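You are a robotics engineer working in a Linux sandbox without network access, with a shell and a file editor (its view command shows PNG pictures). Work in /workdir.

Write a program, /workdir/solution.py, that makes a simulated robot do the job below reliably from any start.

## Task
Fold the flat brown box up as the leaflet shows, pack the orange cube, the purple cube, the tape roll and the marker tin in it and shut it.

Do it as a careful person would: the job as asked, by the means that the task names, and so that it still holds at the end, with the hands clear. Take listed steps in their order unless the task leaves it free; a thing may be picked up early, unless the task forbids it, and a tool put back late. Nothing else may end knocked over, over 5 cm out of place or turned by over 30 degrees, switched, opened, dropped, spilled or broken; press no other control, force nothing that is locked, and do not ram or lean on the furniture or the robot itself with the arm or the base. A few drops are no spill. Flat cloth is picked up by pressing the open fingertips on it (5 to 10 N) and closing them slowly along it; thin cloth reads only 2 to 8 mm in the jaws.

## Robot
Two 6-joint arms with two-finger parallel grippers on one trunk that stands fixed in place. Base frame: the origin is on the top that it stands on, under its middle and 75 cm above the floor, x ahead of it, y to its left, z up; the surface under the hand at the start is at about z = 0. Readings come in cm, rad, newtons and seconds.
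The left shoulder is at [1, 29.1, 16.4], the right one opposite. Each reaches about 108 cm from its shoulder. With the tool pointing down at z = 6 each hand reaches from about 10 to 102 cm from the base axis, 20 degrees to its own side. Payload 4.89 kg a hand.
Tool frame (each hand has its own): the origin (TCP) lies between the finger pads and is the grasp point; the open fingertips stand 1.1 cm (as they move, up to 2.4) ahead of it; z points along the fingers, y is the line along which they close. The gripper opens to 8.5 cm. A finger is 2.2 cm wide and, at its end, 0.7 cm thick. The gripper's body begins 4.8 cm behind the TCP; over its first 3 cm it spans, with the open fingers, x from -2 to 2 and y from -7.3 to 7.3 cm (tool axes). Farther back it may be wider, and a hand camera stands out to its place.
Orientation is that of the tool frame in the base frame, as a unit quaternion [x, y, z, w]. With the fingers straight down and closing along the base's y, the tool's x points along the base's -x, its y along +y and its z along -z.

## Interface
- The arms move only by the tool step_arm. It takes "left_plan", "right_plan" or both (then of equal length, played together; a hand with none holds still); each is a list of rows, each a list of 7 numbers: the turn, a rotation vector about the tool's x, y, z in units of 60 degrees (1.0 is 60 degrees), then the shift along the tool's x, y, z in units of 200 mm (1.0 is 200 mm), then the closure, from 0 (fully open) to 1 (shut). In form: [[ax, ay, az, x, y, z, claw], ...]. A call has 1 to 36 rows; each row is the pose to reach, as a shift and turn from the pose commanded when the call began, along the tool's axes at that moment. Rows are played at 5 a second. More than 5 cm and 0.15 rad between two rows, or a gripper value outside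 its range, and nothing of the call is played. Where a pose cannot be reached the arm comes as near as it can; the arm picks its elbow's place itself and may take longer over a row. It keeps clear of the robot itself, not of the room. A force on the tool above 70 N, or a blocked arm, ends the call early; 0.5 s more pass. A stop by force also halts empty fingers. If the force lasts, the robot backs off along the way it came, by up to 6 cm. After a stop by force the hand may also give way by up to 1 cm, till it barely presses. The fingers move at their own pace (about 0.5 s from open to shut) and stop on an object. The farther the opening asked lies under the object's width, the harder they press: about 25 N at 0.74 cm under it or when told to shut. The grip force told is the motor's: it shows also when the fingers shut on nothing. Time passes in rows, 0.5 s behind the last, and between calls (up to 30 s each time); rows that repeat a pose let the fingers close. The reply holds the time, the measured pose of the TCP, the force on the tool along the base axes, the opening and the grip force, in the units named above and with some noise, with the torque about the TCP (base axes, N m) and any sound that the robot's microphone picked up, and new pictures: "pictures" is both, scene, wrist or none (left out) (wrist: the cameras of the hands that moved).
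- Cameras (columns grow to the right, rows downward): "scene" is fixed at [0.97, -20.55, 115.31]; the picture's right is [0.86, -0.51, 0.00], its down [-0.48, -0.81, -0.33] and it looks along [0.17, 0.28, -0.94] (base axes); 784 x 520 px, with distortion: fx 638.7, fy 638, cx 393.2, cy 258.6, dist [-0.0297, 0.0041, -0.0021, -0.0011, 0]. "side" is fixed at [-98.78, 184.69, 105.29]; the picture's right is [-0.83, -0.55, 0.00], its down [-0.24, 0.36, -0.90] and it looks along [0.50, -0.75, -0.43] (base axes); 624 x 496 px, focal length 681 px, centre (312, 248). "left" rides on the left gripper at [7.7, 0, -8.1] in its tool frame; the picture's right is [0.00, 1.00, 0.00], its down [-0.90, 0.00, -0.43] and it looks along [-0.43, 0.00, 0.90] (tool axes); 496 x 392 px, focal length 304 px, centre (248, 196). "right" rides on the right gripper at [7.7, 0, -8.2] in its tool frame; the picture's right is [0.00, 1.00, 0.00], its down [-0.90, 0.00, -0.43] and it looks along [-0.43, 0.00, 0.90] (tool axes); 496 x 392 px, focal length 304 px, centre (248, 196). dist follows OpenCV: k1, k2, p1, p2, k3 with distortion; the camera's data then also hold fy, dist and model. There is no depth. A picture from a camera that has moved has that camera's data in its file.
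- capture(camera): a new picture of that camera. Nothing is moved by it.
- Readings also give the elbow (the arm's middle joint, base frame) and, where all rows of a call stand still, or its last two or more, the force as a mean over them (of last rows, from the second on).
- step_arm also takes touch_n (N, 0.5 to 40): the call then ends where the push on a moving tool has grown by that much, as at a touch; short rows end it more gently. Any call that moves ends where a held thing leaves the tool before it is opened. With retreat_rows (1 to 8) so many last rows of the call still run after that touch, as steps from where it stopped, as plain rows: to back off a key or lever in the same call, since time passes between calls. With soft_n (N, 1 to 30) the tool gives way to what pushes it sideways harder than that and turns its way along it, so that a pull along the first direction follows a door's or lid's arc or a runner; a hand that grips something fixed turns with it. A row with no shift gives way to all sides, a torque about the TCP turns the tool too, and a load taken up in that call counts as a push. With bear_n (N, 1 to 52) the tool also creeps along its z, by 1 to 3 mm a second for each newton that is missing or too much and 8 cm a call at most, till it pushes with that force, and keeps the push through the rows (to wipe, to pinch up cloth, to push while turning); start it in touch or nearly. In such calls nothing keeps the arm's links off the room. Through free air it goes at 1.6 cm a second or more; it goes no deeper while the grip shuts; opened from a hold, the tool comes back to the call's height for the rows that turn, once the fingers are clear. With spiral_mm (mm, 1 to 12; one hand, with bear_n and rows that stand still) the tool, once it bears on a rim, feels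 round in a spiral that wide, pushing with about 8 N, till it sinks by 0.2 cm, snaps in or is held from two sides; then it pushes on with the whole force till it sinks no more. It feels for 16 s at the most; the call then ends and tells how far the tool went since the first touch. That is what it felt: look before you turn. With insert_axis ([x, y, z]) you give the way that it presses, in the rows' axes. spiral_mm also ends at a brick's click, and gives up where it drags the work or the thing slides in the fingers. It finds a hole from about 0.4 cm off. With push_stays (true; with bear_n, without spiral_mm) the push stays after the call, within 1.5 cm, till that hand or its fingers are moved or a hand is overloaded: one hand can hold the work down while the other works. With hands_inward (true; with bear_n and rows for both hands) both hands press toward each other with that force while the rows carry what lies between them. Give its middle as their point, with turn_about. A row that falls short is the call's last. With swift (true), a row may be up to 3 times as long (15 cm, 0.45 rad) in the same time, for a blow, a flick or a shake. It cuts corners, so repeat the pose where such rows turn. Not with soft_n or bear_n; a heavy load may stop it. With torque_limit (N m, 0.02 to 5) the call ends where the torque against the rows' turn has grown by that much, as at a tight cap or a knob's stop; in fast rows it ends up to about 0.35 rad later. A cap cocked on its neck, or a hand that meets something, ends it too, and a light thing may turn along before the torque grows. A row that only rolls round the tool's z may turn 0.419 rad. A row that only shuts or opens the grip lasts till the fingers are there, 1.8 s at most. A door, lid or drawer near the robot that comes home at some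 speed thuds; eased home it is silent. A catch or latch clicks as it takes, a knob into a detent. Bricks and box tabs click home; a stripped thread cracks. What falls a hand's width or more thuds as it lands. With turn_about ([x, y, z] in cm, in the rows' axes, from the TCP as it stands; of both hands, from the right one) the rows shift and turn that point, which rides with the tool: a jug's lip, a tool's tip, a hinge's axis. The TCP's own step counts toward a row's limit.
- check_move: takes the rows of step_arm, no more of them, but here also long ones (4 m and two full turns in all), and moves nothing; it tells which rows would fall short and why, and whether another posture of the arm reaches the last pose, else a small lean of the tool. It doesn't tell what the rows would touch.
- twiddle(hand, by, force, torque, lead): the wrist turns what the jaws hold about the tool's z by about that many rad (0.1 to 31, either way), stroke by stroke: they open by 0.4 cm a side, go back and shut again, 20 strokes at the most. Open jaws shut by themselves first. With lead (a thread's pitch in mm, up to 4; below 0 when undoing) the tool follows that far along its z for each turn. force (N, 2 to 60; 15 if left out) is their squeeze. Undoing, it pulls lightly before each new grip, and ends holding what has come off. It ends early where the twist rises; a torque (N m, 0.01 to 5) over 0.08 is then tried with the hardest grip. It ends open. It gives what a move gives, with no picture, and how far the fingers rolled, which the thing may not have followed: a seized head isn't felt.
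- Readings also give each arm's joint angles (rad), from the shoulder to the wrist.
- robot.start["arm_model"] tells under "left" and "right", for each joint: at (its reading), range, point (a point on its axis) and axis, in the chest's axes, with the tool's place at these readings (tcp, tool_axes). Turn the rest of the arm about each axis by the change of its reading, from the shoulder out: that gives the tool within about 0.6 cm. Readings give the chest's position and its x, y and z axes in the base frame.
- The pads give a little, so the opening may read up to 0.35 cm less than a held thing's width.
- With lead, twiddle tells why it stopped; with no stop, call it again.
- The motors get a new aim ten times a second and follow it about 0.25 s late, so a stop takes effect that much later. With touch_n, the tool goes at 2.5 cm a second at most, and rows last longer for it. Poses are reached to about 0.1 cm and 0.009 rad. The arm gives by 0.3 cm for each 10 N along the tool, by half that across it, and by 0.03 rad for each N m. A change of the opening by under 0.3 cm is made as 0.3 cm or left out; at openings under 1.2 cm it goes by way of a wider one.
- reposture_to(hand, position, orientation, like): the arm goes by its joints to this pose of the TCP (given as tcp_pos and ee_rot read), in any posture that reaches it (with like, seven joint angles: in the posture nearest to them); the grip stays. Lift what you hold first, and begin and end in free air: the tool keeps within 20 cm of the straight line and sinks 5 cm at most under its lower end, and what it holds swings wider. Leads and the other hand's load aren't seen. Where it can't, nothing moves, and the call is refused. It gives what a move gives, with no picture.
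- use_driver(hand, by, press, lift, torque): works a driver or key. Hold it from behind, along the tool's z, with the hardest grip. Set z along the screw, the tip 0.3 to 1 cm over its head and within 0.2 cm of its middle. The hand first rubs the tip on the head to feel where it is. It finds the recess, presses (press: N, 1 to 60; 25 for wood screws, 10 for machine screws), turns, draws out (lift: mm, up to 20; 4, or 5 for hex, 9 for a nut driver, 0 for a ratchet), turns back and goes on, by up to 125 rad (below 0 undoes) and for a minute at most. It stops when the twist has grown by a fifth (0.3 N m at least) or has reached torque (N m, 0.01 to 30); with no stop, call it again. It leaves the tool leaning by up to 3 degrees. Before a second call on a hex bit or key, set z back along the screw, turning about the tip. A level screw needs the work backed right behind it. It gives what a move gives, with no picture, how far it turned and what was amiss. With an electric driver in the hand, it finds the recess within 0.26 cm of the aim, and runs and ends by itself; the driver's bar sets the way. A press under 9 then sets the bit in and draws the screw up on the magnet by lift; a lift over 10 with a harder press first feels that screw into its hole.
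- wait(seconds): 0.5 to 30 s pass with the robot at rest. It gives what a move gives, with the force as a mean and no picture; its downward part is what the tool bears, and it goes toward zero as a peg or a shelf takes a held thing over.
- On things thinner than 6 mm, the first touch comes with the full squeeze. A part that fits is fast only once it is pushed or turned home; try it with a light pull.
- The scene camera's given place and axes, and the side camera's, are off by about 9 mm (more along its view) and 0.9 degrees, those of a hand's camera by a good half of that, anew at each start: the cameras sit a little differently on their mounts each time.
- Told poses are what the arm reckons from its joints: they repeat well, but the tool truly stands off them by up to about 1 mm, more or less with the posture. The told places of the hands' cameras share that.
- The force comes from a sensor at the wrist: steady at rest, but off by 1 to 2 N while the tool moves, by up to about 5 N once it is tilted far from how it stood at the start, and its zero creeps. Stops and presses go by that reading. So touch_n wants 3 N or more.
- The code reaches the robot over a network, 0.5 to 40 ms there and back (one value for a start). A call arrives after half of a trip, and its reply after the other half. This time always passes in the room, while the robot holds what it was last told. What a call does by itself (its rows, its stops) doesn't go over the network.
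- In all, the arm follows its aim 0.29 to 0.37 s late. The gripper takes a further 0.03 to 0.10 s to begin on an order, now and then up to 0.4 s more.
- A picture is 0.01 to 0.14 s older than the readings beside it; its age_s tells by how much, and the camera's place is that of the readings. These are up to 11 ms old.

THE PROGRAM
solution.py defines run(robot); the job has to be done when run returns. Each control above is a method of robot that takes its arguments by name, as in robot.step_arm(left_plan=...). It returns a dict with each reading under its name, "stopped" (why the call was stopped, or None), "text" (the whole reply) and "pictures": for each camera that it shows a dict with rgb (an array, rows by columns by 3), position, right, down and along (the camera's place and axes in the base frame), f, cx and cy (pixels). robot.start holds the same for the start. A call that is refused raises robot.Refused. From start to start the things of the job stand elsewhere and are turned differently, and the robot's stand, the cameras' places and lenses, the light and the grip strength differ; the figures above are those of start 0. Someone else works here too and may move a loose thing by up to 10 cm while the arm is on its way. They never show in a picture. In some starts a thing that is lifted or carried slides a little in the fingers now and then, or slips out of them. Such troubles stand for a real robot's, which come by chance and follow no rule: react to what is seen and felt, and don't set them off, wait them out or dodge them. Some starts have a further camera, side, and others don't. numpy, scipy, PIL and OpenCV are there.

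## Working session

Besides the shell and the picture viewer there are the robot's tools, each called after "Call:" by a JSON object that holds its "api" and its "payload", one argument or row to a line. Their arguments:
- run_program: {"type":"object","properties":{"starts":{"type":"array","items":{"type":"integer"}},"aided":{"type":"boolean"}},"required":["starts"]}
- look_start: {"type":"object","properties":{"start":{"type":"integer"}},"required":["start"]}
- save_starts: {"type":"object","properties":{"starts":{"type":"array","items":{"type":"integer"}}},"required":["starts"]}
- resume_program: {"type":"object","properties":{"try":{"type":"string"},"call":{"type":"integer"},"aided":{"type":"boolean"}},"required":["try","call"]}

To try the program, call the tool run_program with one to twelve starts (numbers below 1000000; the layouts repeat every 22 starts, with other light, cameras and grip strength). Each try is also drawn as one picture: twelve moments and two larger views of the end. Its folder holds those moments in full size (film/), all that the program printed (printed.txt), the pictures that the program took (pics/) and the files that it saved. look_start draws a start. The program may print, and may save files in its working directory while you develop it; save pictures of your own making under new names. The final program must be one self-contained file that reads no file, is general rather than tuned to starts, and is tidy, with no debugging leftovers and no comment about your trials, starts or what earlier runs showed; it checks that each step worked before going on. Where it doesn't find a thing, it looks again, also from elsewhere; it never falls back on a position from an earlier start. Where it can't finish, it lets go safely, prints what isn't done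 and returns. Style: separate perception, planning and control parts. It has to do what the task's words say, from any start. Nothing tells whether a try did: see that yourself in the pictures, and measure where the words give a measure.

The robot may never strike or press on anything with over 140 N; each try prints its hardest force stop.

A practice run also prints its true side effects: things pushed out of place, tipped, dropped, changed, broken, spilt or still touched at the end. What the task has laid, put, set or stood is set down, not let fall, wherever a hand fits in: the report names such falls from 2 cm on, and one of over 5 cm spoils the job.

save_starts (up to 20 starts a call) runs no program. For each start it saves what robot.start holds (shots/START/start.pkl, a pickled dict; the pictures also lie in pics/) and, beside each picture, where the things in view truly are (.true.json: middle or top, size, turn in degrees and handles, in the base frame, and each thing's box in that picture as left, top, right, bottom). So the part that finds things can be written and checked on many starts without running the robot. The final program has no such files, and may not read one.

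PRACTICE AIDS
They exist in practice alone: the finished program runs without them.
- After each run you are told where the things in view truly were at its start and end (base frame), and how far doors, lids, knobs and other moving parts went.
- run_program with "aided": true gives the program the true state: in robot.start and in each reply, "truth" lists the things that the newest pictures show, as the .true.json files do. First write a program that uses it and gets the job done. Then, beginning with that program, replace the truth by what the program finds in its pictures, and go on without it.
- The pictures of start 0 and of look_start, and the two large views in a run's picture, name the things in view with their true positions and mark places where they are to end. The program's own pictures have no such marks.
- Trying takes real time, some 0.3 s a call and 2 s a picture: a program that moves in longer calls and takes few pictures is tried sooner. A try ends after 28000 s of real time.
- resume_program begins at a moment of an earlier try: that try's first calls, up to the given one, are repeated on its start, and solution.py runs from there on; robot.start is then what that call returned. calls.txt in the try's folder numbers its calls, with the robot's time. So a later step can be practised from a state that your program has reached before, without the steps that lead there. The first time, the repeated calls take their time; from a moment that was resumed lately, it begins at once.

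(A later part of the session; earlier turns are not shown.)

```bash
cd /workdir && cat src/60_folder.py
```

```text
# ======================================================================================
# Control: getting the hands and the box into place
# ======================================================================================
PARKING = np.array([[pan, lift, elbow, lift + elbow, np.pi / 2, 0.0] for pan in np.arange(-1.8, 1.5, 0.2)
                    for lift, elbow in ((-0.3, 1.75), (-0.5, 1.7), (0.1, 1.3))])


class Bench:
    """The two hands at the box. Points and orientations are given in the box's frame."""

    def __init__(self, arms, scene, eyes):
        self.arms, self.scene, self.eyes = arms, scene, eyes

    def tip(self, hand):
        return apply(np.linalg.inv(self.scene.box), self.arms.tip(hand))

    def unfolded(self, names, least=70):
        return [name for name in names if self.scene.angles[name] < least]

    def direction(self, v):
        return self.scene.box[:3, :3] @ v

    def trace(self, hand, points, R, claw=1.0, finger=0, step=0.8, settle=0, **options):
        """Takes the fingertips through points."""
        claws = np.broadcast_to(claw, len(points))
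        poses = [self.scene.box @ at_tip(p, R, c, finger) for p, c in zip(points, claws)]
        return self.arms.follow(hand, poses, claws, step, settle, **options)

    def release(self, hand):
        if self.arms.pressing[hand]:
            self.arms.withdraw(hand, 7 * Z)

    def step_aside(self, hand, busy, places=()):
        """Parks a hand clear of `busy`, the balls of the other arm's coming poses, and of the box's coming places."""
        arms = self.arms
        self.release(hand)
        parking = np.vstack([arms.joints(hand), PARKING])
        parking[:, 5] = np.clip(parking[0, 5], -2.0, 2.0)
        balls = balls_of(hand, parking, arms.claw[hand])
        rooms = [ball_gaps(balls, GUARD, each, GUARD) for each in [*np.reshape(busy, (-1, len(RADII), 3)), arms.balls(other(hand))]]
        rooms += [clearance(replace(self.scene, box=box), hand, parking, arms.claw[hand]) for box in [self.scene.box, *places]]
        room, effort = np.min(rooms, 0), np.abs(parking - parking[0])[:, :3].sum(1)
        for i in np.argsort(effort - 2 * np.minimum(room, 4))[:6]:
            if room[i] > 0 and (i == 0 or arms.travel(self.scene, hand, parking[i], arms.claw[hand])):
                return
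        raise Failed(f"the {hand} arm has no free way to step aside")

    def bring(self, hand, goal, claw, later=()):
        """Takes a hand to a pose in the base frame. The other arm makes room for it, and for `later` poses."""
        arms = self.arms
        self.release(hand)
        busy = balls_of(hand, joints_for(hand, np.array([goal, *later])), claw)
        crowded = ball_gaps(busy, GUARD, arms.balls(other(hand)), GUARD).min() < 1.0
        if not crowded and arms.travel(self.scene, hand, goal, claw):
            return
        self.step_aside(other(hand), busy)
        if not arms.travel(self.scene, hand, goal, claw):
            self.step_aside(other(hand), balls_of(hand, joint_line(arms.joints(hand), joints_for(hand, goal), 0.3), claw))
            self.reach(hand, goal, claw)

    def reach(self, hand, goal, claw=1.0):
        """Takes a hand to a pose in the base frame while the other stays where it is."""
        if not self.arms.travel(self.scene, hand, goal, claw):
            raise Failed(f"the {hand} hand has no free way to its work")

    def bring_both(self, plan, claw):
        goals = {plan.hand: (self.scene.box @ plan.work[0], claw), other(plan.hand): (self.scene.box @ plan.helps[0][0], 1.0)}
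        apart = lambda hand: ball_gaps(balls_of(hand, joints_for(hand, goals[hand][0]), 1.0), GUARD, self.arms.balls(other(hand)), GUARD)
        for first in sorted(HANDS, key=apart, reverse=True):
            self.bring(first, *goals[first])
            if self.arms.travel(self.scene, other(first), *goals[other(first)]):
                return
        raise Failed("the hands have no free way to their work")

    def back_off(self):
        """After a mishap: sets down what is carried, lets go of the box and lifts both hands."""
        arms = self.arms
        for hand in HANDS:
            self.release(hand)
        for hand in HANDS:
            if arms.carrying[hand]:
                arms.carrying[hand] = False
                if arms.width(hand) > 1.5:
                    arms.feel(hand, -arms.tip(hand)[2] * Z, step=0.4)
            if arms.width(hand) > 0.12 and arms.squeeze(hand) > 3:
                arms.grip(hand, claw_for(arms.width(hand) + 2.0))
            if arms.tip(hand)[2] < 26:
                arms.withdraw(hand, 7 * Z)

    def view(self, points, distances, hands=HANDS, elsewhere=False, shapes=()):
        """Takes one hand's camera to where it has a good view of the points; returns that hand.
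        If it is to look from `elsewhere`, the hand has to turn well away from how it stands."""
        arms = self.arms
        for hand in HANDS:
            self.release(hand)
        for attempt in range(3):
            views = []
            for hand in (hand for hand in hands if not arms.carrying[hand]):
                found = plan_views(self.scene, hand, arms.joints(hand), arms.claw[hand], arms.balls(other(hand)),
                                   points, distances, shapes)
                views += [view for view in found if not elsewhere or gap(view[2], arms.pose(hand))[1] > 1.3][:3]
            for merit, hand, goal in sorted(views, key=lambda view: -view[0]):
                if (merit > 0.45 or attempt == 2) and arms.travel(self.scene, hand, goal, arms.claw[hand]):
                    print('   view', hand, round(merit, 2), attempt)
                    return hand
            nearest = sorted(HANDS, key=lambda hand: np.linalg.norm((arms.tip(hand) - points.mean(0))[:2]))[attempt == 0]
            with suppress(Failed):
                self.step_aside(nearest, [np.linspace(points.mean(0), points.mean(0) + 60 * Z, len(RADII))])
        raise Failed("no hand gets a view")

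    def inspect(self, *outcomes):
        """Looks at the box, and updates where it lies and which of these sets of crease angles it shows."""
        angles, sights = self.scene.angles, []
        points = [box_points(angles)[::6]] + [apply(panel_frame(name, angles), edge_points(PANELS[name].outline, 1.5, 0))
                                              for outcome in outcomes[:1] for name in outcome]
        for attempt in range(4):
            hand = self.view(apply(self.scene.box, np.concatenate(points)), (34, 42, 50)[attempt // 2:],
                             elsewhere=attempt > 0, shapes=[{**angles, **outcome} for outcome in outcomes])
            sights = sights[-1:] + [self.eyes.look(hand)]
            if self.eyes.find_box(sights, outcomes, (14, 14, 48) if attempt < 2 else (24, 24, 180)):
                return
        raise Failed("the box is not seen as it should be")

    def pin(self, hand, keys, force=40.0):
        """Presses the box down with the shut fingers, from the first key pose at the second."""
        target = self.scene.box @ keys[1]
        self.arms.follow(hand, [shifted(target, 0.8 * Z)], step=1.5)
        if not self.arms.feel(hand, -1.6 * Z):
            raise Failed("there is nothing to press on")
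        self.arms.press(hand, force)
        print('   pin', self.tip(hand).round(1), keys[1][:3, 2].round(1), self.arms.force(hand))

    def slide(self, way):
        """Slides the box along a way, as far as one grip takes it."""
        arms, scene = self.arms, self.scene
        hand, keys, count, claw = plan_slide(scene, way)
        if hand is None:
            raise Failed("no hand can slide the box")
        poses = way[:count] @ keys[1]
        self.step_aside(other(hand), balls_of(hand, joints_for(hand, poses[::3]), claw), way[:count:3])
        self.bring(hand, scene.box @ keys[0], claw)
        if not self.eyes.confirm_box([hand]):
            return
        if claw:
            arms.follow(hand, [scene.box @ keys[1]], step=1.5)
            arms.follow(hand, [arms.aim[hand]] * 3, [claw_for(1.4), claw_for(0.9), 1.0], settle=1)
            if arms.width(hand) < 0.12:
                arms.withdraw(hand, 7 * Z)
                raise Failed("the wall is not between the fingers")
            if arms.follow(hand, [*poses[2::2], poses[-1]], step=2.5, settle=1, touch_n=12.0):
                print('   BUMP', arms.force(hand))
                count = 1 + np.argmin([gap(T, arms.pose(hand))[0] + 15 * gap(T, arms.pose(hand))[1] for T in poses])
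            arms.grip(hand, claw)
        else:
            self.drag(hand, way[:count], keys[1])
        scene.box = way[count - 1]
        arms.withdraw(hand, 7 * Z)

    def drag(self, hand, way, grip):
        """Drags the flat blank by friction; the fingers slip a little, so they go farther than it should."""
        arms = self.arms
        arms.follow(hand, [shifted(self.scene.box @ grip, 0.8 * Z)], step=1.5)
        if not arms.feel(hand, -1.6 * Z):
            raise Failed("there is nothing to press on")
        arms.shift(hand, -0.45 * Z, settle=2)
        sunk = (arms.aim[hand] - way[0] @ grip)[2, 3] * Z
        arms.follow(hand, shifted(way[1:] @ grip, sunk), step=1.5, settle=2)

    def tow(self, way, hand, hold):
        """Takes the box along a way by the lid that a hand holds."""
        self.step_aside(other(hand), balls_of(hand, joints_for(hand, way[::3] @ hold), 1.0), way[::3])
        self.arms.follow(hand, way[1:] @ hold, step=1.2, settle=2)
        self.scene.box = way[-1]

    def make_room(self, strokes_for, holding=None):
        """Moves the box, if need be, to where one of the strokes has room. Returns the plan."""
        scene, goal = self.scene, None
        for _ in range(10):
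            strokes, table = strokes_for(), Table(scene, holding)
            plans = [plan_stroke(scene, stroke) for stroke in strokes if table.room_at(scene.box[None], stroke.points)[0] > -0.3]
            plan = max(filter(None, plans), key=lambda plan: plan.score, default=None)
            if plan is not None and plan.score > 1.0:
                return plan
            table.explore()
            if goal is None or not np.isfinite(table.effort[goal[1]]):
                goal = table.best_of(strokes)
            if plan is not None and plan.room > 0.2 and plan.score > goal[2].score - 0.5:
                return plan
            print('  move to', table.place(goal[1])[:2, 3], yaw_of(table.place(goal[1])).round(), 'for', goal[2].stroke.name, round(goal[2].room, 1))
            if holding:
                self.tow(table.way_to(goal[1]), *holding)
            else:
                self.slide(table.way_to(goal[1]))
                self.inspect()
        raise Failed("the box does not come to a place with room to work")

    def take_up(self, strokes_for, claw=1.0):
        """Makes room for one of the strokes and brings both hands there. Returns the plan."""
        for _ in range(4):
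            plan = self.make_room(strokes_for)
            print('plan', plan.stroke.name, plan.hand, round(plan.room, 1), round(plan.score, 1), 'off', plan.offset, 'z', plan.work[0][:3, 2].round(1), 't', round(self.arms.reply['time_s']))
            self.bring_both(plan, claw)
            if self.eyes.confirm_box(HANDS):
                return plan
            self.inspect()
        raise Failed("the box does not stay where it was seen")


# ======================================================================================
# Control: the folds
# ======================================================================================
class Folder(Bench):
    """Carries out the planned strokes."""

    def find_edge(self, hand, R, flap, offset, deg):
        """Feels for the edge of a flap that stands at about this angle, and returns the angle that it has.
        A flap that is a little off the table meets the fingers' thicker part, so they try again higher up."""
        arms, inward = self.arms, self.direction(-flap.outward)
        edge = flap_point(flap, offset, *flap.length * heading(deg)[:2])
        self.trace(hand, [edge * [1, 1, 0] + 1.6 * flap.outward + 0.6 * Z], R, step=2.0, settle=3)
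        zero, beyond = arms.force(hand), lambda: (self.tip(hand) - edge) @ flap.outward
        on_table = arms.feel(hand, -1.2 * Z)
        if self.tip(hand)[2] > 0.26:
            raise Failed("the card's edge is not where it was seen")
        if edge[2] > 0.3 or not on_table:
            arms.shift(hand, (edge[2] - np.interp(deg, [8, 14], [0.25, 0.9]) - self.tip(hand)[2]) * Z)
        while arms.feel(hand, (beyond() + 0.1) * inward, 6.0) and beyond() > FINGER + 0.24 and deg < 10:
            arms.follow(hand, [shifted(arms.aim[hand], by - 0.3 * inward) for by in (0 * Z, 0.25 * Z)], settle=1)
            deg += np.degrees(0.3 / flap.length)
            print('   higher', self.tip(hand).round(2), deg)
        arms.shift(hand, 0.1 * inward - 0.03 * Z, settle=2)
        while beyond() > -0.3:
            push = arms.force(hand) - zero
            missing = 14.5 - deg / 5 + push @ inward + 0.6 * max(push[2], 0)
            print('   edge', self.tip(hand).round(2), (self.scene.box[:3, :3].T @ push).round(1))
            if missing < 1.0:
                return deg
            arms.shift(hand, min(0.025 * missing + 0.03, 0.2) * inward, settle=2)
        raise Failed("the card's edge is not where it was seen")

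    def fold_flap(self, plan, hold):
        """Bears on a flap's edge, so that friction takes it along, folds it over and holds it while the crease sets."""
        hand, name, R = plan.hand, plan.stroke.name, plan.work[0][:3, :3]
        flap, peak, start = FLAPS[name], PEAKS[name.split()[-1]], max(self.scene.angles[name], 0.0)
        self.pin(other(hand), plan.helps[0], 47.0)
        if start > 30:
            edge = flap_point(flap, plan.offset, *flap.length * heading(start)[:2]) + FINGER * flap.outward - 0.9 * Z
            self.trace(hand, [edge + 2.0 * flap.outward], R, step=2.0)
        else:
            start = self.find_edge(hand, R, flap, plan.offset, start)
            edge = apply(np.linalg.inv(self.scene.box) @ self.arms.aim[hand], [0, 0, tip_ahead(1.0)])
        swept = [(flap.length - 0.45) * (heading(deg) - heading(start)) for deg in np.arange(start, 101, 5)]
        point = lambda deg: pressing_point(flap, plan.offset, deg)
        self.trace(hand, [edge + out * flap.outward + up * Z for out, up, _ in swept]
                   + [point(deg) for deg in np.linspace(100, peak, 7)], R)
        self.arms.wait(hold)
        self.eyes.check(self.scene, 'peak', hand)
        clear = flap_point(flap, plan.offset, 4.0 if name == "inner" else 3.0, flap.length - 1.0)
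        self.trace(hand, [point(deg) for deg in (peak - 20, 100)] + [clear, clear + 5 * Z], R, step=1.5)
        self.scene.angles[name] = 0.55 * peak

    def fold_ear(self, plan):
        hand, name, R = plan.hand, plan.stroke.name, plan.work[0][:3, :3]
        self.pin(other(hand), plan.helps[0])
        path = ear_path(name, self.scene.angles, R, 16)
        self.trace(hand, path[:1], R, step=2.0, settle=1)
        if self.trace(hand, path[1:], R, touch_n=12.0):
            raise Failed("the ear is caught")
        self.arms.wait(2.5)
        self.scene.angles[name] = 84
        self.eyes.check(self.scene, 'peak', hand)
        self.trace(hand, [*path[-2:7:-1], path[8] + 6 * Z], R, step=1.5)

    def raise_front(self, plan):
        """Bends the inner wall up, takes it between the fingers and pulls the front wall up by it."""
        hand, R = plan.hand, plan.work[0][:3, :3]
        self.fold_flap(plan, 0.5)
        self.arms.press(other(hand), 25.0)
        self.trace(hand, [(0, -16.2, 9), (0, -16.2, 2.3)], R, 0.25, step=2.0)
        self.trace(hand, [(0, -15.55, 2.3)], R, 1.0, step=0.15, settle=2)
        self.eyes.check(self.scene, 'pinched', hand)
        if self.arms.width(hand) < 0.12:
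            raise Failed("the inner wall is not between the fingers")
        arc = [(0, -9.9 - 5.65 * cos, 2.3 + 5.65 * sin) for cos, sin, _ in map(heading, np.linspace(0, 91, 14))]
        self.trace(hand, arc, R)
        self.arms.wait(2.0)
        self.trace(hand, [(0, -11.0, 7.8), (0, -12.5, 8), (0, -12.5, 13)], R, [1.0, 0.1, 0.1], step=1.0)
        self.scene.angles.update(front=47, inner=23)

    def roll_inner(self, plan):
        """Pushes the inner wall over the ears, pinches it to the front wall and presses its tabs home."""
        arms, hand, helper, x, R = self.arms, plan.hand, other(plan.hand), plan.offset, plan.work[0][:3, :3]
        clicks = arms.clicks
        self.pin(helper, plan.helps[0])
        self.trace(hand, [(x, -17, 7.5)], R, step=2.0)
        arc = [(x, -10.2 + 3.4 * sin - 0.5 * cos, 5.6 + 3.0 * cos + 0.3 * sin) for cos, sin, _ in map(heading, range(15, 96, 10))]
        self.trace(hand, [(x, -12, 8), (x, -10.7, 8.4), *arc], R)
        self.eyes.check(self.scene, 'arc', hand)
        inside, wide = int(np.sign(R[1, 1])), claw_for(5.0)
        self.trace(hand, [(x, -6.2, 6.3)] * 8, R, np.linspace(1, wide, 8), inside)
        self.trace(hand, [(x, -5.6, 4.0), (x, -5.6, 2.0)], R, wide, inside, step=0.4)
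        self.eyes.check(self.scene, 'down', hand)
        pinch = lambda widths: self.trace(hand, [(x, -10.1 + max(w, 0.95) / 2, 2.0) for w in widths], R,
                                          [claw_for(w) for w in widths], step=0.2, settle=3)
        pinch((3.5, 2.5, 1.8))
        self.eyes.check(self.scene, 'pinch', hand)
        self.release(helper)
        for width in (1.3, 1.0, 0.7, 0.0):
            pinch((width,))
        self.eyes.check(self.scene, 'pinched', hand)
        self.scene.angles.update(front=90, rim=90, inner=90)
        self.latch(hand, shifted(plan.helps[1], [0, 0.2, 0.3]), clicks + 2)
        arms.grip(hand, claw_for(3.0))
        arms.withdraw(hand, 9 * Z)

    def latch(self, pincher, keys, clicks):
        """Presses on the rim while the pinch is eased and renewed, until the tabs have clicked and the rim is level."""
        arms, hand = self.arms, other(pincher)
        self.reach(hand, self.scene.box @ keys[0])
        for _ in range(3):
            self.pin(hand, keys, 46.0)
            for width in (1.3, 1.0, 0.0) * 3:
                arms.grip(pincher, claw_for(width))
            self.eyes.check(self.scene, 'ratchet', hand)
            astray = max(RIM_Y - self.tip(hand)[1], 0.0)
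            self.release(hand)
            if arms.clicks >= clicks and astray < 0.3:
                return
            keys = shifted(keys, 0.4 * astray * Y)

    def ride(self, plan):
        """Bears on the lid's far edge with the inside of the rear finger and so swings the lid up.
        Returns the hand's orientation without the lean that the ride adds."""
        arms, hand, box = self.arms, plan.hand, self.scene.box
        points, leans = riding_way(self.scene.angles)
        R = turn(X, leans[0]) @ plan.work[0][:3, :3]
        poses = np.array([box @ riding_pose(R, point + plan.offset * X, lean) for point, lean in zip(points, leans)])
        self.pin(other(hand), plan.helps[0])
        arms.follow(hand, [box @ plan.work[1]], step=2.0, settle=1)
        if not arms.feel(hand, -0.7 * Z):
            droop = np.interp(apply(box, points[0])[0], [TABLE_REAR - 20, TABLE_REAR - 9], [1.0, -0.05])
            arms.shift(hand, -droop * Z)
        arms.shift(hand, self.direction(-2.0 * Y), step=0.5, settle=1)
        t=arms.feel(hand, self.direction(-1.6 * Y), 5.0); print('   bears',t,box[:3,:3].T@(arms.aim[hand]-poses[0])[:3,3])
        found = (arms.aim[hand] - poses[0])[:3, 3] + self.direction(-0.05 * Y)
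        self.eyes.check(self.scene, 'on', hand)
        fading = np.clip(np.linspace(1.5, -1.5, len(poses)), 0, 1)[:, None]
        arms.follow(hand, shifted(poses, fading * found), step=1.5, settle=2)
        self.eyes.check(self.scene, 'ridden', hand)
        return R

    def take_lid(self, hand, poses):
        """Squeezes the flap to the upright lid, which folds it, and takes hold of both."""
        arms = self.arms
        for goal, (*_, width) in zip(poses, SQUEEZING):
            arms.follow(hand, [self.scene.box @ goal], claw_for(width), step=0.4, settle=2)
            if arms.width(hand) > width + 0.7:
                raise Failed("the flap does not fold between the fingers")
        for _ in range(3):
            arms.grip(hand, 1.0)
            print('   grip', arms.width(hand), arms.squeeze(hand))
            if arms.squeeze(hand) > 10:
                break
            arms.grip(hand, claw_for(1.3))
        self.check_lid(hand)

    def check_lid(self, holder):
        if not 0.45 < self.arms.width(holder) < 1.6:
            raise Failed("the lid is not between the fingers")

    def grip_height(self, hand, R, x):
        """How far above its usual place the hand holds the lid. A lid that a raised back wall bears gives way
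        as the fingers slide down it, so it is pushed on until the wall lies on the table."""
        if not stands_up(self.scene.angles):
            return 0.0
        usual = self.scene.box @ raising_pose(R, x, 0)
        self.arms.follow(hand, [shifted(usual, -0.5 * Z)], step=0.2, touch_n=12.0)
        print('   height', (self.arms.pose(hand) - usual)[:3, 3], self.arms.force(hand))
        return (self.arms.pose(hand) - usual)[2, 3] + 0.1

    def raise_back(self, hand, R, x, higher):
        """Stands the back wall up by the held lid and keeps it there while its crease sets."""
        arms, squeeze = self.arms, self.arms.squeeze(hand)
        poses = shifted([self.scene.box @ raising_pose(R, x, back, squeeze) for back in range(4, 83, 6)], higher * Z)
        arms.follow(hand, poses, step=0.3)
        arms.wait(8.0)
        self.eyes.check(self.scene, 'back up', hand)
        arms.follow(hand, poses[-4:-3], step=0.7)

    def fold_back_and_wings(self, plan):
        """Takes hold of the lid, stands the back wall up by it, and holds it while the other hand folds its wings."""
        arms, scene, hand = self.arms, self.scene, plan.hand
        R = self.ride(plan)
        try:
            arms.press(other(hand), 25.0)
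            self.take_lid(hand, squeezing_poses(R, plan.offset, scene.angles))
            higher = self.grip_height(hand, R, plan.offset)
            self.raise_back(hand, R, plan.offset, higher)
            hold = shifted(plan.work[-1], higher * HELD_AXES @ Z)
            arms.follow(hand, [scene.box @ hold], step=0.7, settle=1)
            scene.angles.update(HELD)
            self.release(other(hand))
            self.eyes.check(self.scene, 'held', hand)
            for _ in range(4):
                self.check_lid(hand)
                strokes = [wing_stroke(name, scene.angles, hand, hold) for name in self.unfolded(WINGS)]
                if strokes:
                    self.fold_wing(self.make_room(lambda: strokes, (hand, hold)))
        finally:
            scene.angles.update(LET_GO)
            arms.follow(hand, [arms.aim[hand]] * 4, [claw_for(width) for width in (2.0, 3.5, 5.0, 7.0)], settle=3)
            arms.withdraw(hand, 7 * Z)

    def fold_wing(self, plan):
        """Folds a wing of the held lid. The push twists the lid in its grip and pries that open,
        so the holding hand turns against it by as much as its opening tells."""
        arms, holder, name, keys = self.arms, plan.hand, plan.stroke.name, plan.helps[0]
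        hand, sign, R = other(holder), SIGN[name.split()[0]], keys[0][:3, :3]
        print('wing', name, round(plan.room, 1), round(plan.score, 1), 't', round(self.arms.reply['time_s']))
        held, width, peak = arms.aim[holder], arms.width(holder), PEAKS["wing"]
        point, pivot, twist = lambda deg: wing_point(sign, R, deg), arms.tip(holder), 0.0
        self.reach(hand, self.scene.box @ keys[0])
        self.check_lid(holder)
        self.trace(hand, [point(-25)], R, step=1.5, settle=3)
        zero, stages, up = arms.force(hand), (-25, 10, 22, 33, 44, 56, 72, 90, peak), self.direction(HELD_AXES @ Z)
        for start, end in zip(stages, stages[1:]):
            shares = np.minimum(np.arange(1, (end - start) // 6 + 4) / ((end - start) // 6 + 1), 1)
            pried = np.degrees(np.clip(arms.width(holder) - width, 0, 0.7) / 2.2)
            wanted = (pried + 4.0) * np.interp(end, [0, 30, 56, 90], [0, 1, 1, 0])
            arms.play(hand, [(self.scene.box @ at_tip(point(start + share * (end - start)), R), 1.0) for share in shares],
                      [(hinge(pivot, up, sign * (twist + share * (wanted - twist))) @ held, 1.0) for share in shares])
            twist = wanted
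            print('      ', end, round(twist, 1), arms.width(holder), np.linalg.norm(arms.force(hand) - zero).round(1), end='')
        arms.follow(holder, [held], step=0.5, settle=1)
        t=arms.feel(hand, self.direction(HELD_AXES @ [-0.3 * sign, 0.6, 0]), 3.5); print('   deeper',t,arms.width(holder))
        arms.wait(5.0)
        resists = np.linalg.norm(arms.force(hand) - zero) > 2.4
        print('   wing push', np.linalg.norm(arms.force(hand) - zero).round(1)); self.eyes.check(self.scene, 'wing', hand)
        self.scene.angles[name] = 86 * resists
        way_back = np.array([*map(point, range(peak - 15, 70, -15)), point(75) + [3 * sign, -3, 2]])
        self.trace(hand, way_back + (not resists) * 2.5 * HELD_AXES @ Z, R, step=1.5)

    def shut(self, plan):
        """Pushes the lid up and over from behind, and presses it in."""
        arms, hand, x, R = self.arms, plan.hand, plan.offset, plan.work[0][:3, :3]
        way = lambda stages: [shutting_point(R, x, *stage) for a, b in zip(stages, stages[1:]) for stage in np.linspace(a, b, 5)]
        arms.follow(other(hand), [self.scene.box @ plan.helps[0][1]], step=1.5)
        for points in (swinging_way(self.scene.angles, x) + way(SHUTTING[:2]), way(SHUTTING[1:3]), way(SHUTTING[2:4]), way(SHUTTING[3:5]), way(SHUTTING[4:])):
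            if self.trace(hand, points, R, touch_n=15.0):
                raise Failed("the lid is caught")
            self.eyes.check(self.scene, 'push', hand)
        arms.feel(hand, -0.9 * Z, 5.0)
        arms.wait(6.0)
        self.eyes.check(self.scene, 'shut', hand)
        arms.withdraw(hand, 7 * Z)
        arms.withdraw(other(hand), self.direction([0, -2, 7]))


# ======================================================================================
# Control: the packing
# ======================================================================================
class Packer(Bench):
    """Carries the goods into the box."""

    def take(self, plan):
        """Takes a good up where it is seen from just above."""
        arms, scene, hand, name = self.arms, self.scene, plan.hand, plan.stroke.name
        width, planned = GOODS[name].width, scene.goods[name]
        self.bring(hand, plan.offset[0], claw_for(width + 2.5), scene.box @ plan.work)
        if not self.eyes.find_good([self.eyes.look(hand)], name, planned, 1.5) or gap(planned, scene.goods[name])[1] > 0.3:
            raise Failed(f"the {name} is no longer where it was seen")
        grasp = scene.goods[name] @ np.linalg.inv(planned) @ plan.offset[1]
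        arms.follow(hand, [shifted(grasp, 4.5 * Z)], step=1.5)
        if arms.follow(hand, [grasp], step=0.45, settle=1, touch_n=8.0):
            raise Failed(f"the fingers do not pass the {name}")
        arms.grip(hand, 1.0)
        print('   took', name, arms.width(hand), arms.squeeze(hand), arms.force(hand))
        if abs(arms.width(hand) - width) > 0.7:
            arms.grip(hand, claw_for(width + 2.5))
            raise Failed(f"the {name} is not between the fingers")
        scene.forget(name)
        arms.carrying[hand] = True
        arms.shift(hand, 9 * Z, step=1.5)

    def put(self, plan):
        """Sets the held good down in the box."""
        arms, scene, hand, name = self.arms, self.scene, plan.hand, plan.stroke.name
        width = GOODS[name].width
        self.bring(hand, scene.box @ plan.work[0], 1.0)
        if not self.eyes.confirm_box([hand]):
            self.inspect()
            self.bring(hand, scene.box @ plan.work[0], 1.0)
        if abs(arms.width(hand) - width) > 0.7:
            raise Failed(f"the {name} slipped out of the fingers")
        arms.follow(hand, [scene.box @ shifted(plan.work[1], 2.0 * Z)], step=1.5, settle=1)
        arms.feel(hand, -2.6 * Z, 4.0, 0.2)
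        print('   put', name, self.tip(hand), arms.width(hand), arms.force(hand))
        arms.carrying[hand] = False
        arms.grip(hand, claw_for(width + 1.2))
        spot = planar(*arms.tip(hand)[:2], 0)
        arms.withdraw(hand, 9 * Z)
        if not self.eyes.find_good([self.eyes.look(hand)], name, spot, 5):
            raise Failed(f"the {name} is not where it was set down")

    def search(self, name, near):
        """Looks for a good near a pose, then in the box and on the tray, then all over the table."""
        self.scene.forget(name)
        wide = [planar(x, y, 0) for y in (0, -30, 30, -60, 60) for x in (15, 42)]
        for k, place in enumerate([near, self.scene.box, self.scene.tray, near, *wide]):
            with suppress(Failed):
                hand = self.view(apply(place, ring(11.0, 2.0, 12)), (28, 36), elsewhere=k == 3)
                if self.eyes.find_good([self.eyes.look(hand)], name, place, 20):
                    return
        raise Failed(f"the {name} is nowhere to be seen")

    def count_goods(self):
        """Makes sure that all goods lie in the box."""
        sight = self.eyes.look(self.view(apply(self.scene.box, ring(9.0, 2.0, 12, True)), (28, 36)))
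        for name in [name for name in GOODS if not self.eyes.find_good([sight], name, self.scene.box, 11)]:
            self.search(name, self.scene.box)
```

```bash
cd /workdir && sed -n 262,350p src/40_strokes.py
```

```text
    slots = [slot for slot in SLOTS if goods_distance(slot, scene.packed) > good.radius + 0.5]
    for hand, lean in product(HANDS, (0, 12, -12, 22, -22)):
        picks = grasp_poses(name, [lying[:3, 3]], yaw_of(lying) + np.arange(0, 360, good.period), lean)
        rooms, balls = arm_room(around, hand, picks, claw_for(good.width + 2.5))
        rooms, beside_box = rooms.min(1), np.nan_to_num((scene.box_distance(balls) - BULK).min((1, 2)))
        best = np.argmax(np.minimum(rooms, AMPLE) + np.clip(beside_box, -1, 1) - 99 * (rooms <= 0))
        if rooms[best] > 0 and slots:
            rows = [(keys, abs(lean) / 5 / good.height) for keys in grasp_poses(name, slots, range(0, 360, 15), lean)]
            role = make_role(rows, claw_for(good.width + 1.2), None, [scene.angles])
            beside = (goods_distance(gripper_balls(role.poses, role.claw), scene.packed) - RADII[GRIPPER]).min((1, 2))
            role = role._replace(rooms=np.minimum(np.minimum(role.rooms, beside + 0.8), rooms[best] + 0.5))
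            variants.append(Variant(picks[best], role, [], (hand,), balls[best]))
    return make_stroke(name, variants, [scene.angles])


# The back wall's and the lid's angle, and how far from the lid's crease the fingers push. The back wall has to
# stand before the wings come down over its ears, so the fingers go down to the crease and then rub upward.
SHUTTING = [(55, 35, 14), (55, 35, 1.3), (73, 36, 3.2), (91, 43, 4.5), (91, 65, 6.5), (90, 80, 13), (90, 91, 14)]


def shutting_point(R, x, back, lid, reach):
    """Where the shut fingertips touch the lid's outside, `reach` from its crease."""
    frame = panel_frame("lid", {"back": back, "lid": lid})
    sides = R[:, :2].T @ -frame[:3, 2]
    corner = R[:, :2] @ (np.tanh(8 * sides) * [1.1, FINGER])
    return apply(frame, [x, 15.0 + reach, 0]) + corner


def swinging_way(angles, x):
    """The fingertips' way down behind the lid, and on with its edge until it is nearly upright."""
    way = [behind_lid(angles, deg, 4.5) + [x, 1.3, 0] for deg in np.linspace(min(slope(angles), 89), 90, 8)]
    return [way[0] + [0, 3.5, 9], way[0] + [0, 3.5, 0], *way]


def shut_stroke(name, angles):
    shapes = [angles] + [{**angles, "back": back, "lid": lid} for back, lid in ((62, 33), (90, 50), (90, 70), (90, 90))]
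    variants = []
    for x in (-2, 2):
        rows, behind = [], swinging_way(angles, x)[:2]
        for facing, (lean, toward) in product((90, 270), [(12, 90), (20, 45), (20, 135), (22, 90)]):
            R = upright(facing, lean, toward)
            tips = behind + [shutting_point(R, x, *SHUTTING[i]) for i in (0, 1, 3, 5, 6)]
            rows.append((tips_at(tips, R), (lean - 12) / 20 + 0.5 * (facing == 270)))
        fence = [(tips_at([(x, -13.0, 9), (x, -9.95 - (FINGER_CORNERS @ R[1]).max(), 2.5)], R), cost)
                 for R, cost in orientations(range(0, 360, 45), (15, 28), (225, 270, 315), 0.3)]
        variants.append(Variant(x, make_role(rows), [make_role(fence, 1.0, range(7), shapes)]))
    return make_stroke(name, variants, shapes)


# ======================================================================================
# Planning: which hand does what
# ======================================================================================
Plan = namedtuple("Plan", "score room stroke hand offset work helps")
AMPLE = 3.0  # more room than this is no gain


def arm_room(scene, hand, poses, claw, tall=()):
    """The room around an arm in these poses, and its balls. `tall` are blocks that its links must miss."""
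    q = joints_for(hand, poses)
    balls = balls_of(hand, q, claw)
    room = np.minimum.reduce([own_clearance(hand, q, balls),
                              (scene.furniture_distance(balls[..., 3:, :]) - RADII[3:]).min(-1),
                              (blocks_distance(balls[..., ~GRIPPER, :], tall) - BULK[~GRIPPER]).min(-1)])
    return np.nan_to_num(room, nan=-99.0), balls


def role_options(scene, role, hand, tall, bound):
    """The rows of a role that score over `bound` with the box where it lies: numbers, rooms, the arm's balls."""
    poses = scene.box @ role.poses
    q = joints_for(hand, poses)
    with np.errstate(invalid="ignore"):
        usable = np.abs(np.diff(q, axis=1)).max((1, 2), initial=0.0) < 2.5
    usable &= np.isfinite(q).all((1, 2)) & (np.minimum(role.rooms, AMPLE) - role.costs > bound)
    if role.presses:
        usable &= poses[:, -1, 0, 3] > TABLE_REAR
    rows, rooms = np.flatnonzero(usable), np.minimum(role.rooms, AMPLE)[usable]
    for key in np.roll(range(poses.shape[1]), -1):
        if len(rows):
            rooms = np.minimum(rooms, arm_room(scene, hand, poses[rows, key], role.claw, tall)[0])
            good = rooms - role.costs[rows] > bound
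            rows, rooms = rows[good], rooms[good]
    order = np.argsort(role.costs[rows] - rooms, kind="stable")
    return rows[order], rooms[order], balls_of(hand, q[rows[order]], role.claw)


def plan_variant(scene, stroke, variant, hand, bound):
    tall, work, best = [(scene.box @ T, half) for T, half in stroke.tall], variant.work, None
    rows, rooms, balls = role_options(scene, work, hand, tall, bound)
    helpers = []
```

```bash
cd /workdir && cat src/50_control.py src/55_eyes.py src/70_job.py
```

```text
# ======================================================================================
# Control
# ======================================================================================
CEILING = 17.0  # goods are carried under this height where that can be done


class Arms:
    """Moves the hands by poses in the base frame and keeps track of what they were told."""
    MAX_ROWS = 36

    def __init__(self, robot):
        self.robot, self.reply = robot, robot.start
        self.aim = {hand: self.pose(hand) for hand in HANDS}
        self.claw = {hand: round(claw_for(self.width(hand)), 1) for hand in HANDS}
        self.pressing = {hand: 0.0 for hand in HANDS}
        self.carrying = {hand: False for hand in HANDS}
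        self.clicks = 0

    def note(self, reply):
        self.reply, self.clicks = reply, self.clicks + str(reply.get("heard")).count("click")

    def pose(self, hand):
        return pose(self.reply[hand + "_tcp_pos"], Rotation.from_quat(self.reply[hand + "_ee_rot"]).as_matrix())

    def joints(self, hand):
        return np.delete(self.reply[hand + "_joint angles"], 2)

    def force(self, hand):
        return np.array(self.reply[hand + "_contact_force"])

    def width(self, hand):
        return self.reply[hand + "_grip_width"]

    def tip(self, hand):
        return apply(self.pose(hand), [0, 0, tip_ahead(self.claw[hand])])

    def balls(self, hand):
        return balls_of(hand, self.joints(hand), claw_for(self.width(hand)))

    def squeeze(self, hand):
        return self.reply[hand + "_gripper_force"]

    def encode(self, hand, rows):
        moves = np.linalg.inv(self.aim[hand]) @ np.array([T for T, _ in rows])
        turns = Rotation.from_matrix(moves[:, :3, :3]).as_rotvec() / (np.pi / 3)
        return np.column_stack([turns, moves[:, :3, 3] / 20, [claw for _, claw in rows]]).tolist()

    def play(self, hand, rows, partner=(), **options):
        """Plays rows of (pose, claw), with as many `partner` rows for the other hand if they are given.
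        Returns whether a touch that was asked for ended them."""
        hitches = 0
        while rows:
            turned = [gap(self.aim[hand], T)[1] > 2.8 for T, _ in rows[:self.MAX_ROWS]] + [True]
            part = rows[:turned.index(True)]
            plans = {hand + "_plan": self.encode(hand, part)}
            if partner:
                plans[other(hand) + "_plan"] = self.encode(other(hand), partner[-len(rows):][:len(part)])
            try:
                self.note(self.robot.step_arm(**plans, **options))
            except self.robot.Refused as refusal:
                raise Failed(f"a move was refused ({refusal})") from None
            stopped = self.reply["stopped"] or "out of reach" * ("out of reach" in self.reply["text"])
            if stopped and "as much as was asked" not in stopped: print("STOP", stopped, self.joints("left"), self.joints("right"))
            row = re.search(r"row (\d+)", stopped)
            done = min(int(row[1]), len(part)) if row else len(part)
            self.aim[hand], self.claw[hand] = part[done - 1]
            if partner:
                self.aim[other(hand)] = partner[done - 1 - len(rows)][0]
            self.pressing[hand], rows = options.get("bear_n", 0.0), rows[done:]
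            if not stopped:
                continue
            self.aim[hand], hitches = self.pose(hand), hitches + 1
            if "as much as was asked" in stopped or ("touch_n" in options and "passed its limit" in stopped):
                return True
            if stopped == "out of reach":
                raise FellShort(f"the {hand} hand did not reach its pose")
            if "left the tool" not in stopped or self.carrying[hand] or hitches > 8:
                raise Failed(f"the {hand} hand's move ended early ({stopped})")
            rows, partner = self.bridge(self.aim[hand], self.claw[hand], *part[done - 1], 2.0) + rows, ()
        return False

    @staticmethod
    def bridge(start, start_claw, goal, claw, step):
        """The rows of a straight line, at most `step` cm each."""
        distance, angle = gap(start, goal)
        count = int(max(distance / step, angle / min(0.13, 0.06 * step + 0.02))) + 1
        return [(blend(start, goal, k / count), float(start_claw + (claw - start_claw) * k / count))
                for k in range(1, count + 1)]

    def follow(self, hand, poses, claw=None, step=4.0, settle=0, **options):
        """Goes through poses in straight lines and stands for `settle` rows."""
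        rows = [(self.aim[hand], self.claw[hand])]
        for target in zip(poses, np.broadcast_to(self.claw[hand] if claw is None else claw, len(poses))):
            rows += self.bridge(*rows[-1], *target, step)
        return self.play(hand, rows[1:] + rows[-1:] * settle, **options)

    def shift(self, hand, by, **options):
        return self.follow(hand, [shifted(self.aim[hand], by)], **options)

    def feel(self, hand, by, force=4.0, step=0.12):
        """Moves slowly until the hand touches something; returns whether it did."""
        return self.shift(hand, by, step=step, touch_n=force)

    def grip(self, hand, claw):
        self.play(hand, [(self.aim[hand], claw)] * 3)

    def wait(self, seconds):
        self.note(self.robot.wait(seconds=seconds))

    def press(self, hand, force):
        """Bears straight down on what is under the fingertips and keeps doing so while the other hand works.
        As the arm gives it also pushes sideways, so it then yields to that side."""
        options = dict(bear_n=force, push_stays=True, insert_axis=(-Z @ self.aim[hand][:3, :3]).tolist())
        self.play(hand, [(self.aim[hand], self.claw[hand])] * 10, **options)
        f0=self.force(hand); p0=self.pose(hand)[:3,3]
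        self.play(hand, [(shifted(self.aim[hand], 0.02 * self.force(hand) * [1, 1, 0]), self.claw[hand])] * 4, **options)
        print('   press',f0,self.force(hand),self.pose(hand)[:3,3]-p0)
        self.aim[hand] = self.pose(hand)

    def withdraw(self, hand, by):
        """Moves off from a contact, then takes the measured pose as the aim."""
        sunk = -0.035 * self.pressing[hand] * Z
        self.aim[hand] = shifted(self.aim[hand], sunk)
        with suppress(FellShort):
            self.shift(hand, np.asarray(by) - sunk, step=2.0)
        self.aim[hand] = self.pose(hand)

    def travel(self, scene, hand, goal, claw):
        """Takes a hand through free space to a pose, or to joint angles. Returns False if no way is free."""
        start, neighbour = self.joints(hand), self.balls(other(hand))
        end = goal if goal.ndim == 1 else joints_for(hand, goal)
        claws = {claw_for(self.width(hand))} if self.carrying[hand] else {self.claw[hand], claw}
        room_at = lambda q: np.min([clearance(scene, hand, q, c, neighbour) for c in claws], axis=0)
        low_room_at = lambda q: np.minimum(room_at(q), CEILING - tcp_for(hand, q)[..., 2, 3])
        rules = [(low_room_at, 2.0)] * self.carrying[hand] + [(room_at, 2.3), (room_at, 1.2)]
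        way = next(filter(None, (find_route(rule, start, end, margin) for rule, margin in rules if rule(end) > 0)), None)
        if way is None:
            return False
        dense = tcp_for(hand, np.concatenate([joint_line(a, b, 0.008) for a, b in zip(way, way[1:])]))
        self.aim[hand] = last = self.pose(hand)
        rows = []
        for k, T in enumerate(dense):
            distance, angle = gap(last, T)
            if distance > 3.0 or angle > 0.11 or k == len(dense) - 1:
                rows.append((T, claw))
                last = T
        try:
            self.play(hand, rows + rows[-1:])
        except FellShort:
            return False
        self.aim[hand] = self.pose(hand)
        return True


# ======================================================================================
# Perception: keeping the scene up to date
# ======================================================================================
CARRIED = np.concatenate([ring(3.0, z, 8) for z in (-1.0, 3.0)])
TRAY_SOLID = np.concatenate([ring(TRAY_SIZE / 2, z, 24, True) for z in (0, 3.8)])


class Eyes:
    """Takes pictures with the hands' cameras and enters what they show into the scene."""

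    def __init__(self, robot, arms, scene):
        self.robot, self.arms, self.scene = robot, arms, scene
        self.mounts, self.neutral = dict.fromkeys(HANDS, np.eye(4)), dict.fromkeys(HANDS)

    def look(self, hand):
        picture = self.robot.capture(camera=hand)["pictures"][hand]
        sight = Sight(hand, picture, self.mounts[hand], [self.arms.balls(each) for each in HANDS], self.neutral[hand])
        sight.hidden |= sight.shadow([apply(self.arms.pose(each), CARRIED) for each in HANDS if self.arms.carrying[each]])
        self.neutral[hand] = sight.neutral
        return sight

    def find_furniture(self, sights):
        """Finds the leaflet, the flat blank, the tray and the clutter; returns whether all were found.
        The blank's known outline also shows how the cameras truly sit on their mounts."""
        scene = self.scene
        leaflet = find_pattern(sights, "leaflet", planar(44, 0, 0), (27, 48, 60), (1.5, 1.5, 5))
        outlines = [card_outline(sight, leaflet) for sight in sights]
        fit = max((fit_box(outlines, box, scene.angles, {}, loose_mounts=True)
                   for box in box_candidates(outlines, scene.angles, planar(25, 0, 0), (26, 50, 180), 4)), key=lambda fit: fit.overlap)
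        print('   survey fit', round(fit.agreement, 2), round(fit.overlap, 2), fit.length)
        if leaflet is None or fit.agreement < 0.85 or fit.length < 200:
            return False
        self.mounts = {hand: self.mounts[hand] @ fit.mounts[hand] for hand in HANDS}
        for sight in sights:
            sight.pose = sight.pose @ fit.mounts[sight.hand]
        scene.box, scene.leaflet = fit.box, find_pattern(sights, "leaflet", leaflet, (2, 2, 5), (1, 1, 2.5))
        scene.tray = find_pattern(sights, "tray", planar(28, 0, 0), (30, 85, 90), (2, 2, 9))
        if scene.leaflet is None or scene.tray is None:
            return False
        scene.clutter = find_clutter(sights, [apply(leaflet, LEAFLET_SOLID), apply(scene.tray, TRAY_SOLID)]
                                     + [apply(scene.box, slab) for slab in SLABS.values()])
        return True

    def find_box(self, sights, outcomes, spans):
        """Finds where the box lies, within `spans` of where it was, and which outcome, a set of crease angles, it
        shows. The lid, and creases that are far from that outcome, are entered as they are seen.
        Returns whether the box was found."""
        scene, outlines = self.scene, [card_outline(sight, self.scene.leaflet) for sight in sights]
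        watched = {name: 25.0 for outcome in outcomes for name in outcome if name != "rim"}
        shapes = [{**scene.angles, **outcome} for outcome in outcomes or [{}]]
        sound = lambda fit: fit.agreement > 0.75 and fit.overlap > 0.8 and fit.length > 35

        def best_fit(boxes):
            fits = [(fit_box(outlines, box, angles, {**slack(angles), **watched}), angles) for box in boxes for angles in shapes]
            return max(fits, key=lambda both: both[0].overlap - 0.0005 * departure(both[0].angles, both[1]))

        fit, angles = best_fit([scene.box])
        if not sound(fit) or fit.agreement < 0.85:
            fit, angles = best_fit([scene.box, *box_candidates(outlines, shapes[0], scene.box, spans, 3)])
        print('   fit', round(fit.agreement, 2), round(fit.overlap, 2), fit.length, {n: round(fit.angles[n]) for n in watched})
        if sound(fit):
            as_seen = [name for name in watched if name in ("back", "lid") or abs(fit.angles[name] - angles[name]) > 11]
            scene.angles.update(angles, **{name: fit.angles[name] for name in as_seen})
            scene.box = fit_box(outlines, fit.box, scene.angles, slack(scene.angles)).box
        return sound(fit)

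    def confirm_box(self, hands):
        """Refines the box's place from close by; returns False if it is not where it was thought to be."""
        scene = self.scene
        outlines = [card_outline(self.look(hand), scene.leaflet) for hand in hands]
        fit = fit_box(outlines, scene.box, scene.angles, slack(scene.angles), sway=0.2)
        distance, angle = gap(scene.box, fit.box)
        print('   confirm', round(fit.agreement, 2), round(fit.overlap, 2), fit.length, round(distance, 2), round(np.degrees(angle), 1))
        if fit.length < 12:
            return fit.overlap > 0.6
        if fit.agreement < 0.6 or distance + 15 * angle > 1.5:
            return False
        scene.box = fit.box
        return True

    def find_good(self, sights, name, near, span):
        """Looks for a good within `span` of a pose; returns whether it is there."""
        scene, turns = self.scene, 45 * (GOODS[name].period == 90)
        near, found = shifted(near, (GOODS_LEVEL - near[2, 3]) * Z), None
        for look in (look for look in PATTERNS if look.startswith(name) and found is None):
            found = find_pattern(sights, look, near, (span, span, turns), (0.6, 0.6, 10))
        if found is not None:
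            scene.forget(name)
            inside = np.linalg.inv(scene.box) @ found
            if np.abs(inside[:2, 3]).max() < 9:
                scene.packed[name] = inside
            else:
                scene.goods[name], scene.clutter = found, scene.clutter.cleared(found[:3, 3], GOODS[name].width / 2 + 2.2)
        return found is not None


def slack(angles):
    """How far the creases that bear a raised panel may be off their reckoned angles."""
    return {name: 4.0 for name, panel in PANELS.items() if name != "rim" and (angles[name] or "ear" in name and angles[panel.parent])}


def departure(angles, expected):
    return max(abs(angles[name] - expected[name]) for name in PANELS)




# ======================================================================================
# The job
# ======================================================================================
# Two rounds of survey poses for the left hand: x, y, the camera's side, and the wrist's lean toward the robot.
SURVEYS = [[(30, 25, 0, 0), (38, 30, 180, 10), (28, 48, 90, 0), (26, 62, 90, 0), (30, 60, 0, 0), (24, 22, 270, 0)],
           [(30, 15, 45, 0), (34, 18, 180, 15), (36, 35, 0, 0), (40, 55, 180, 5), (22, 72, 0, 0), (30, 45, 270, 0)]]
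SURVEY_HEIGHT = 42.0

# For each stroke, the crease angles that it should leave, then those that it leaves when it goes wrong halfway.
OUTCOMES = {**{name: [{name: 84}] for name in SIDES + EARS},
            "inner": [{"front": 47, "rim": 2, "inner": 23}, {"front": 0, "rim": 2, "inner": 65}],
            "roll": [{"front": 90, "rim": 90, "inner": 90}, {"front": 60, "rim": 30, "inner": 70}],
            "flap": [{"flap": 60}],
            **{name: [LET_GO, {"back": 0, "lid": 50}] for name in WINGS},
            "shut": [{"back": 90, "lid": 90}, {"back": 70, "lid": 50}]}


class Job(Folder, Packer):
    """The steps of the job, each checked and repeated if it did not work."""

    def survey(self):
        """Looks over the table and finds the things of the job."""
        arms, scene, eyes = self.arms, self.scene, self.eyes
        for hand in HANDS:
            arms.shift(hand, (SURVEY_HEIGHT + 2 - arms.pose(hand)[2, 3]) * Z)
        for spots in SURVEYS:
            sights = []
            for hand, (x, y, facing, lean) in product(HANDS, spots):
                side = -MIRROR[hand]
                if arms.travel(scene, hand, pose((x, side * y, SURVEY_HEIGHT), upright(side * facing, lean, 180)), 0.0):
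                    sights.append(eyes.look(hand))
            if eyes.find_furniture(sights):
                break
        else:
            raise Failed("the flat box, its leaflet and the tray were not all found")
        unseen = [name for name in GOODS if not eyes.find_good(sights, name, scene.tray, 16)]
        for name in unseen:
            self.search(name, scene.tray)
        blank = apply(scene.box, box_points(scene.angles)[::4])
        for hand, again in product(HANDS, (False, True)):
            with suppress(Failed):
                sights.append(eyes.look(self.view(blank, (34, 40), [hand], again)))
        if not eyes.find_furniture(sights):
            self.inspect()

    def work(self, todo, stroke_for, act, claw=1.0):
        """Makes strokes, and looks at what each did, until `todo` names none."""
        angles, trouble = self.scene.angles, "it does not stay folded"
        for _ in range(len(todo()) + 3):
            if not todo():
                break
            before, name = dict(angles), todo()[0]
            try:
                plan = self.take_up(lambda: [stroke_for(each, angles) for each in todo()], claw)
                name = plan.stroke.name
                act(plan)
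            except Failed as error:
                trouble = error
                print('RETRY', error)
                self.back_off()
            outcomes = OUTCOMES[name]
            self.inspect(*outcomes, *[{key: before[key] for key in outcome} for outcome in outcomes[:1]])
        if todo():
            raise Failed(f"{todo()[0]}: {trouble}")

    def fold_body(self):
        self.work(lambda: self.unfolded(SIDES), flap_stroke, lambda plan: self.fold_flap(plan, 6.0))
        self.work(lambda: self.unfolded(EARS), ear_stroke, self.fold_ear)
        self.work(lambda: ["inner"] * len(self.unfolded(["front"], 30)), flap_stroke, self.raise_front)
        self.work(lambda: ["roll"] * bool(self.unfolded(["front", "rim"], 80)), roll_stroke, self.roll_inner)

    def fold_lid(self):
        self.work(lambda: self.unfolded(["flap"], 40), flap_stroke, lambda plan: self.fold_flap(plan, 3.0))
        self.work(lambda: self.unfolded(WINGS), lid_stroke, self.fold_back_and_wings, claw_for(RIDING_WIDTH))

    def pack(self):
        scene = self.scene
        for _ in range(12):
            if not scene.goods:
                self.count_goods()
            if not scene.goods:
                break
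            name = next(name for name in GOODS if name in scene.goods)
            near = scene.goods[name]
            try:
                plan = self.make_room(lambda: [pack_stroke(scene, name)])
                print('pack', name, plan.hand, round(plan.room, 1), round(plan.score, 1), 't', round(self.arms.reply['time_s']))
                self.take(plan)
                self.put(plan)
            except Failed as error:
                print('RETRY', error)
                near = next((self.arms.pose(hand) for hand in HANDS if self.arms.carrying[hand]), near)
                self.back_off()
                self.search(name, planar(*near[:2, 3], 0))
        if len(scene.packed) < len(GOODS):
            raise Failed("not in the box: " + ", ".join(name for name in GOODS if name not in scene.packed))

    def close(self):
        self.work(lambda: ["shut"] * bool(self.unfolded(["back"], 75) or slope(self.scene.angles) < 172), shut_stroke, self.shut)


def run(robot):
    arms, scene = Arms(robot), Scene()
    job = Job(arms, scene, Eyes(robot, arms, scene))
    steps = [("find the things", job.survey), ("fold the box's walls", job.fold_body), ("fold its lid", job.fold_lid),
             ("pack the goods", job.pack), ("shut the box", job.close)]
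    for done, (_, step) in enumerate(steps):
        try:
            step()
        except Failed as error:
            with suppress(Failed):
                job.back_off()
            print(f"Stopped, because {error}. Not done:", "; ".join(name for name, _ in steps[done:]))
            return
    print("The box is folded, packed and shut.")
```

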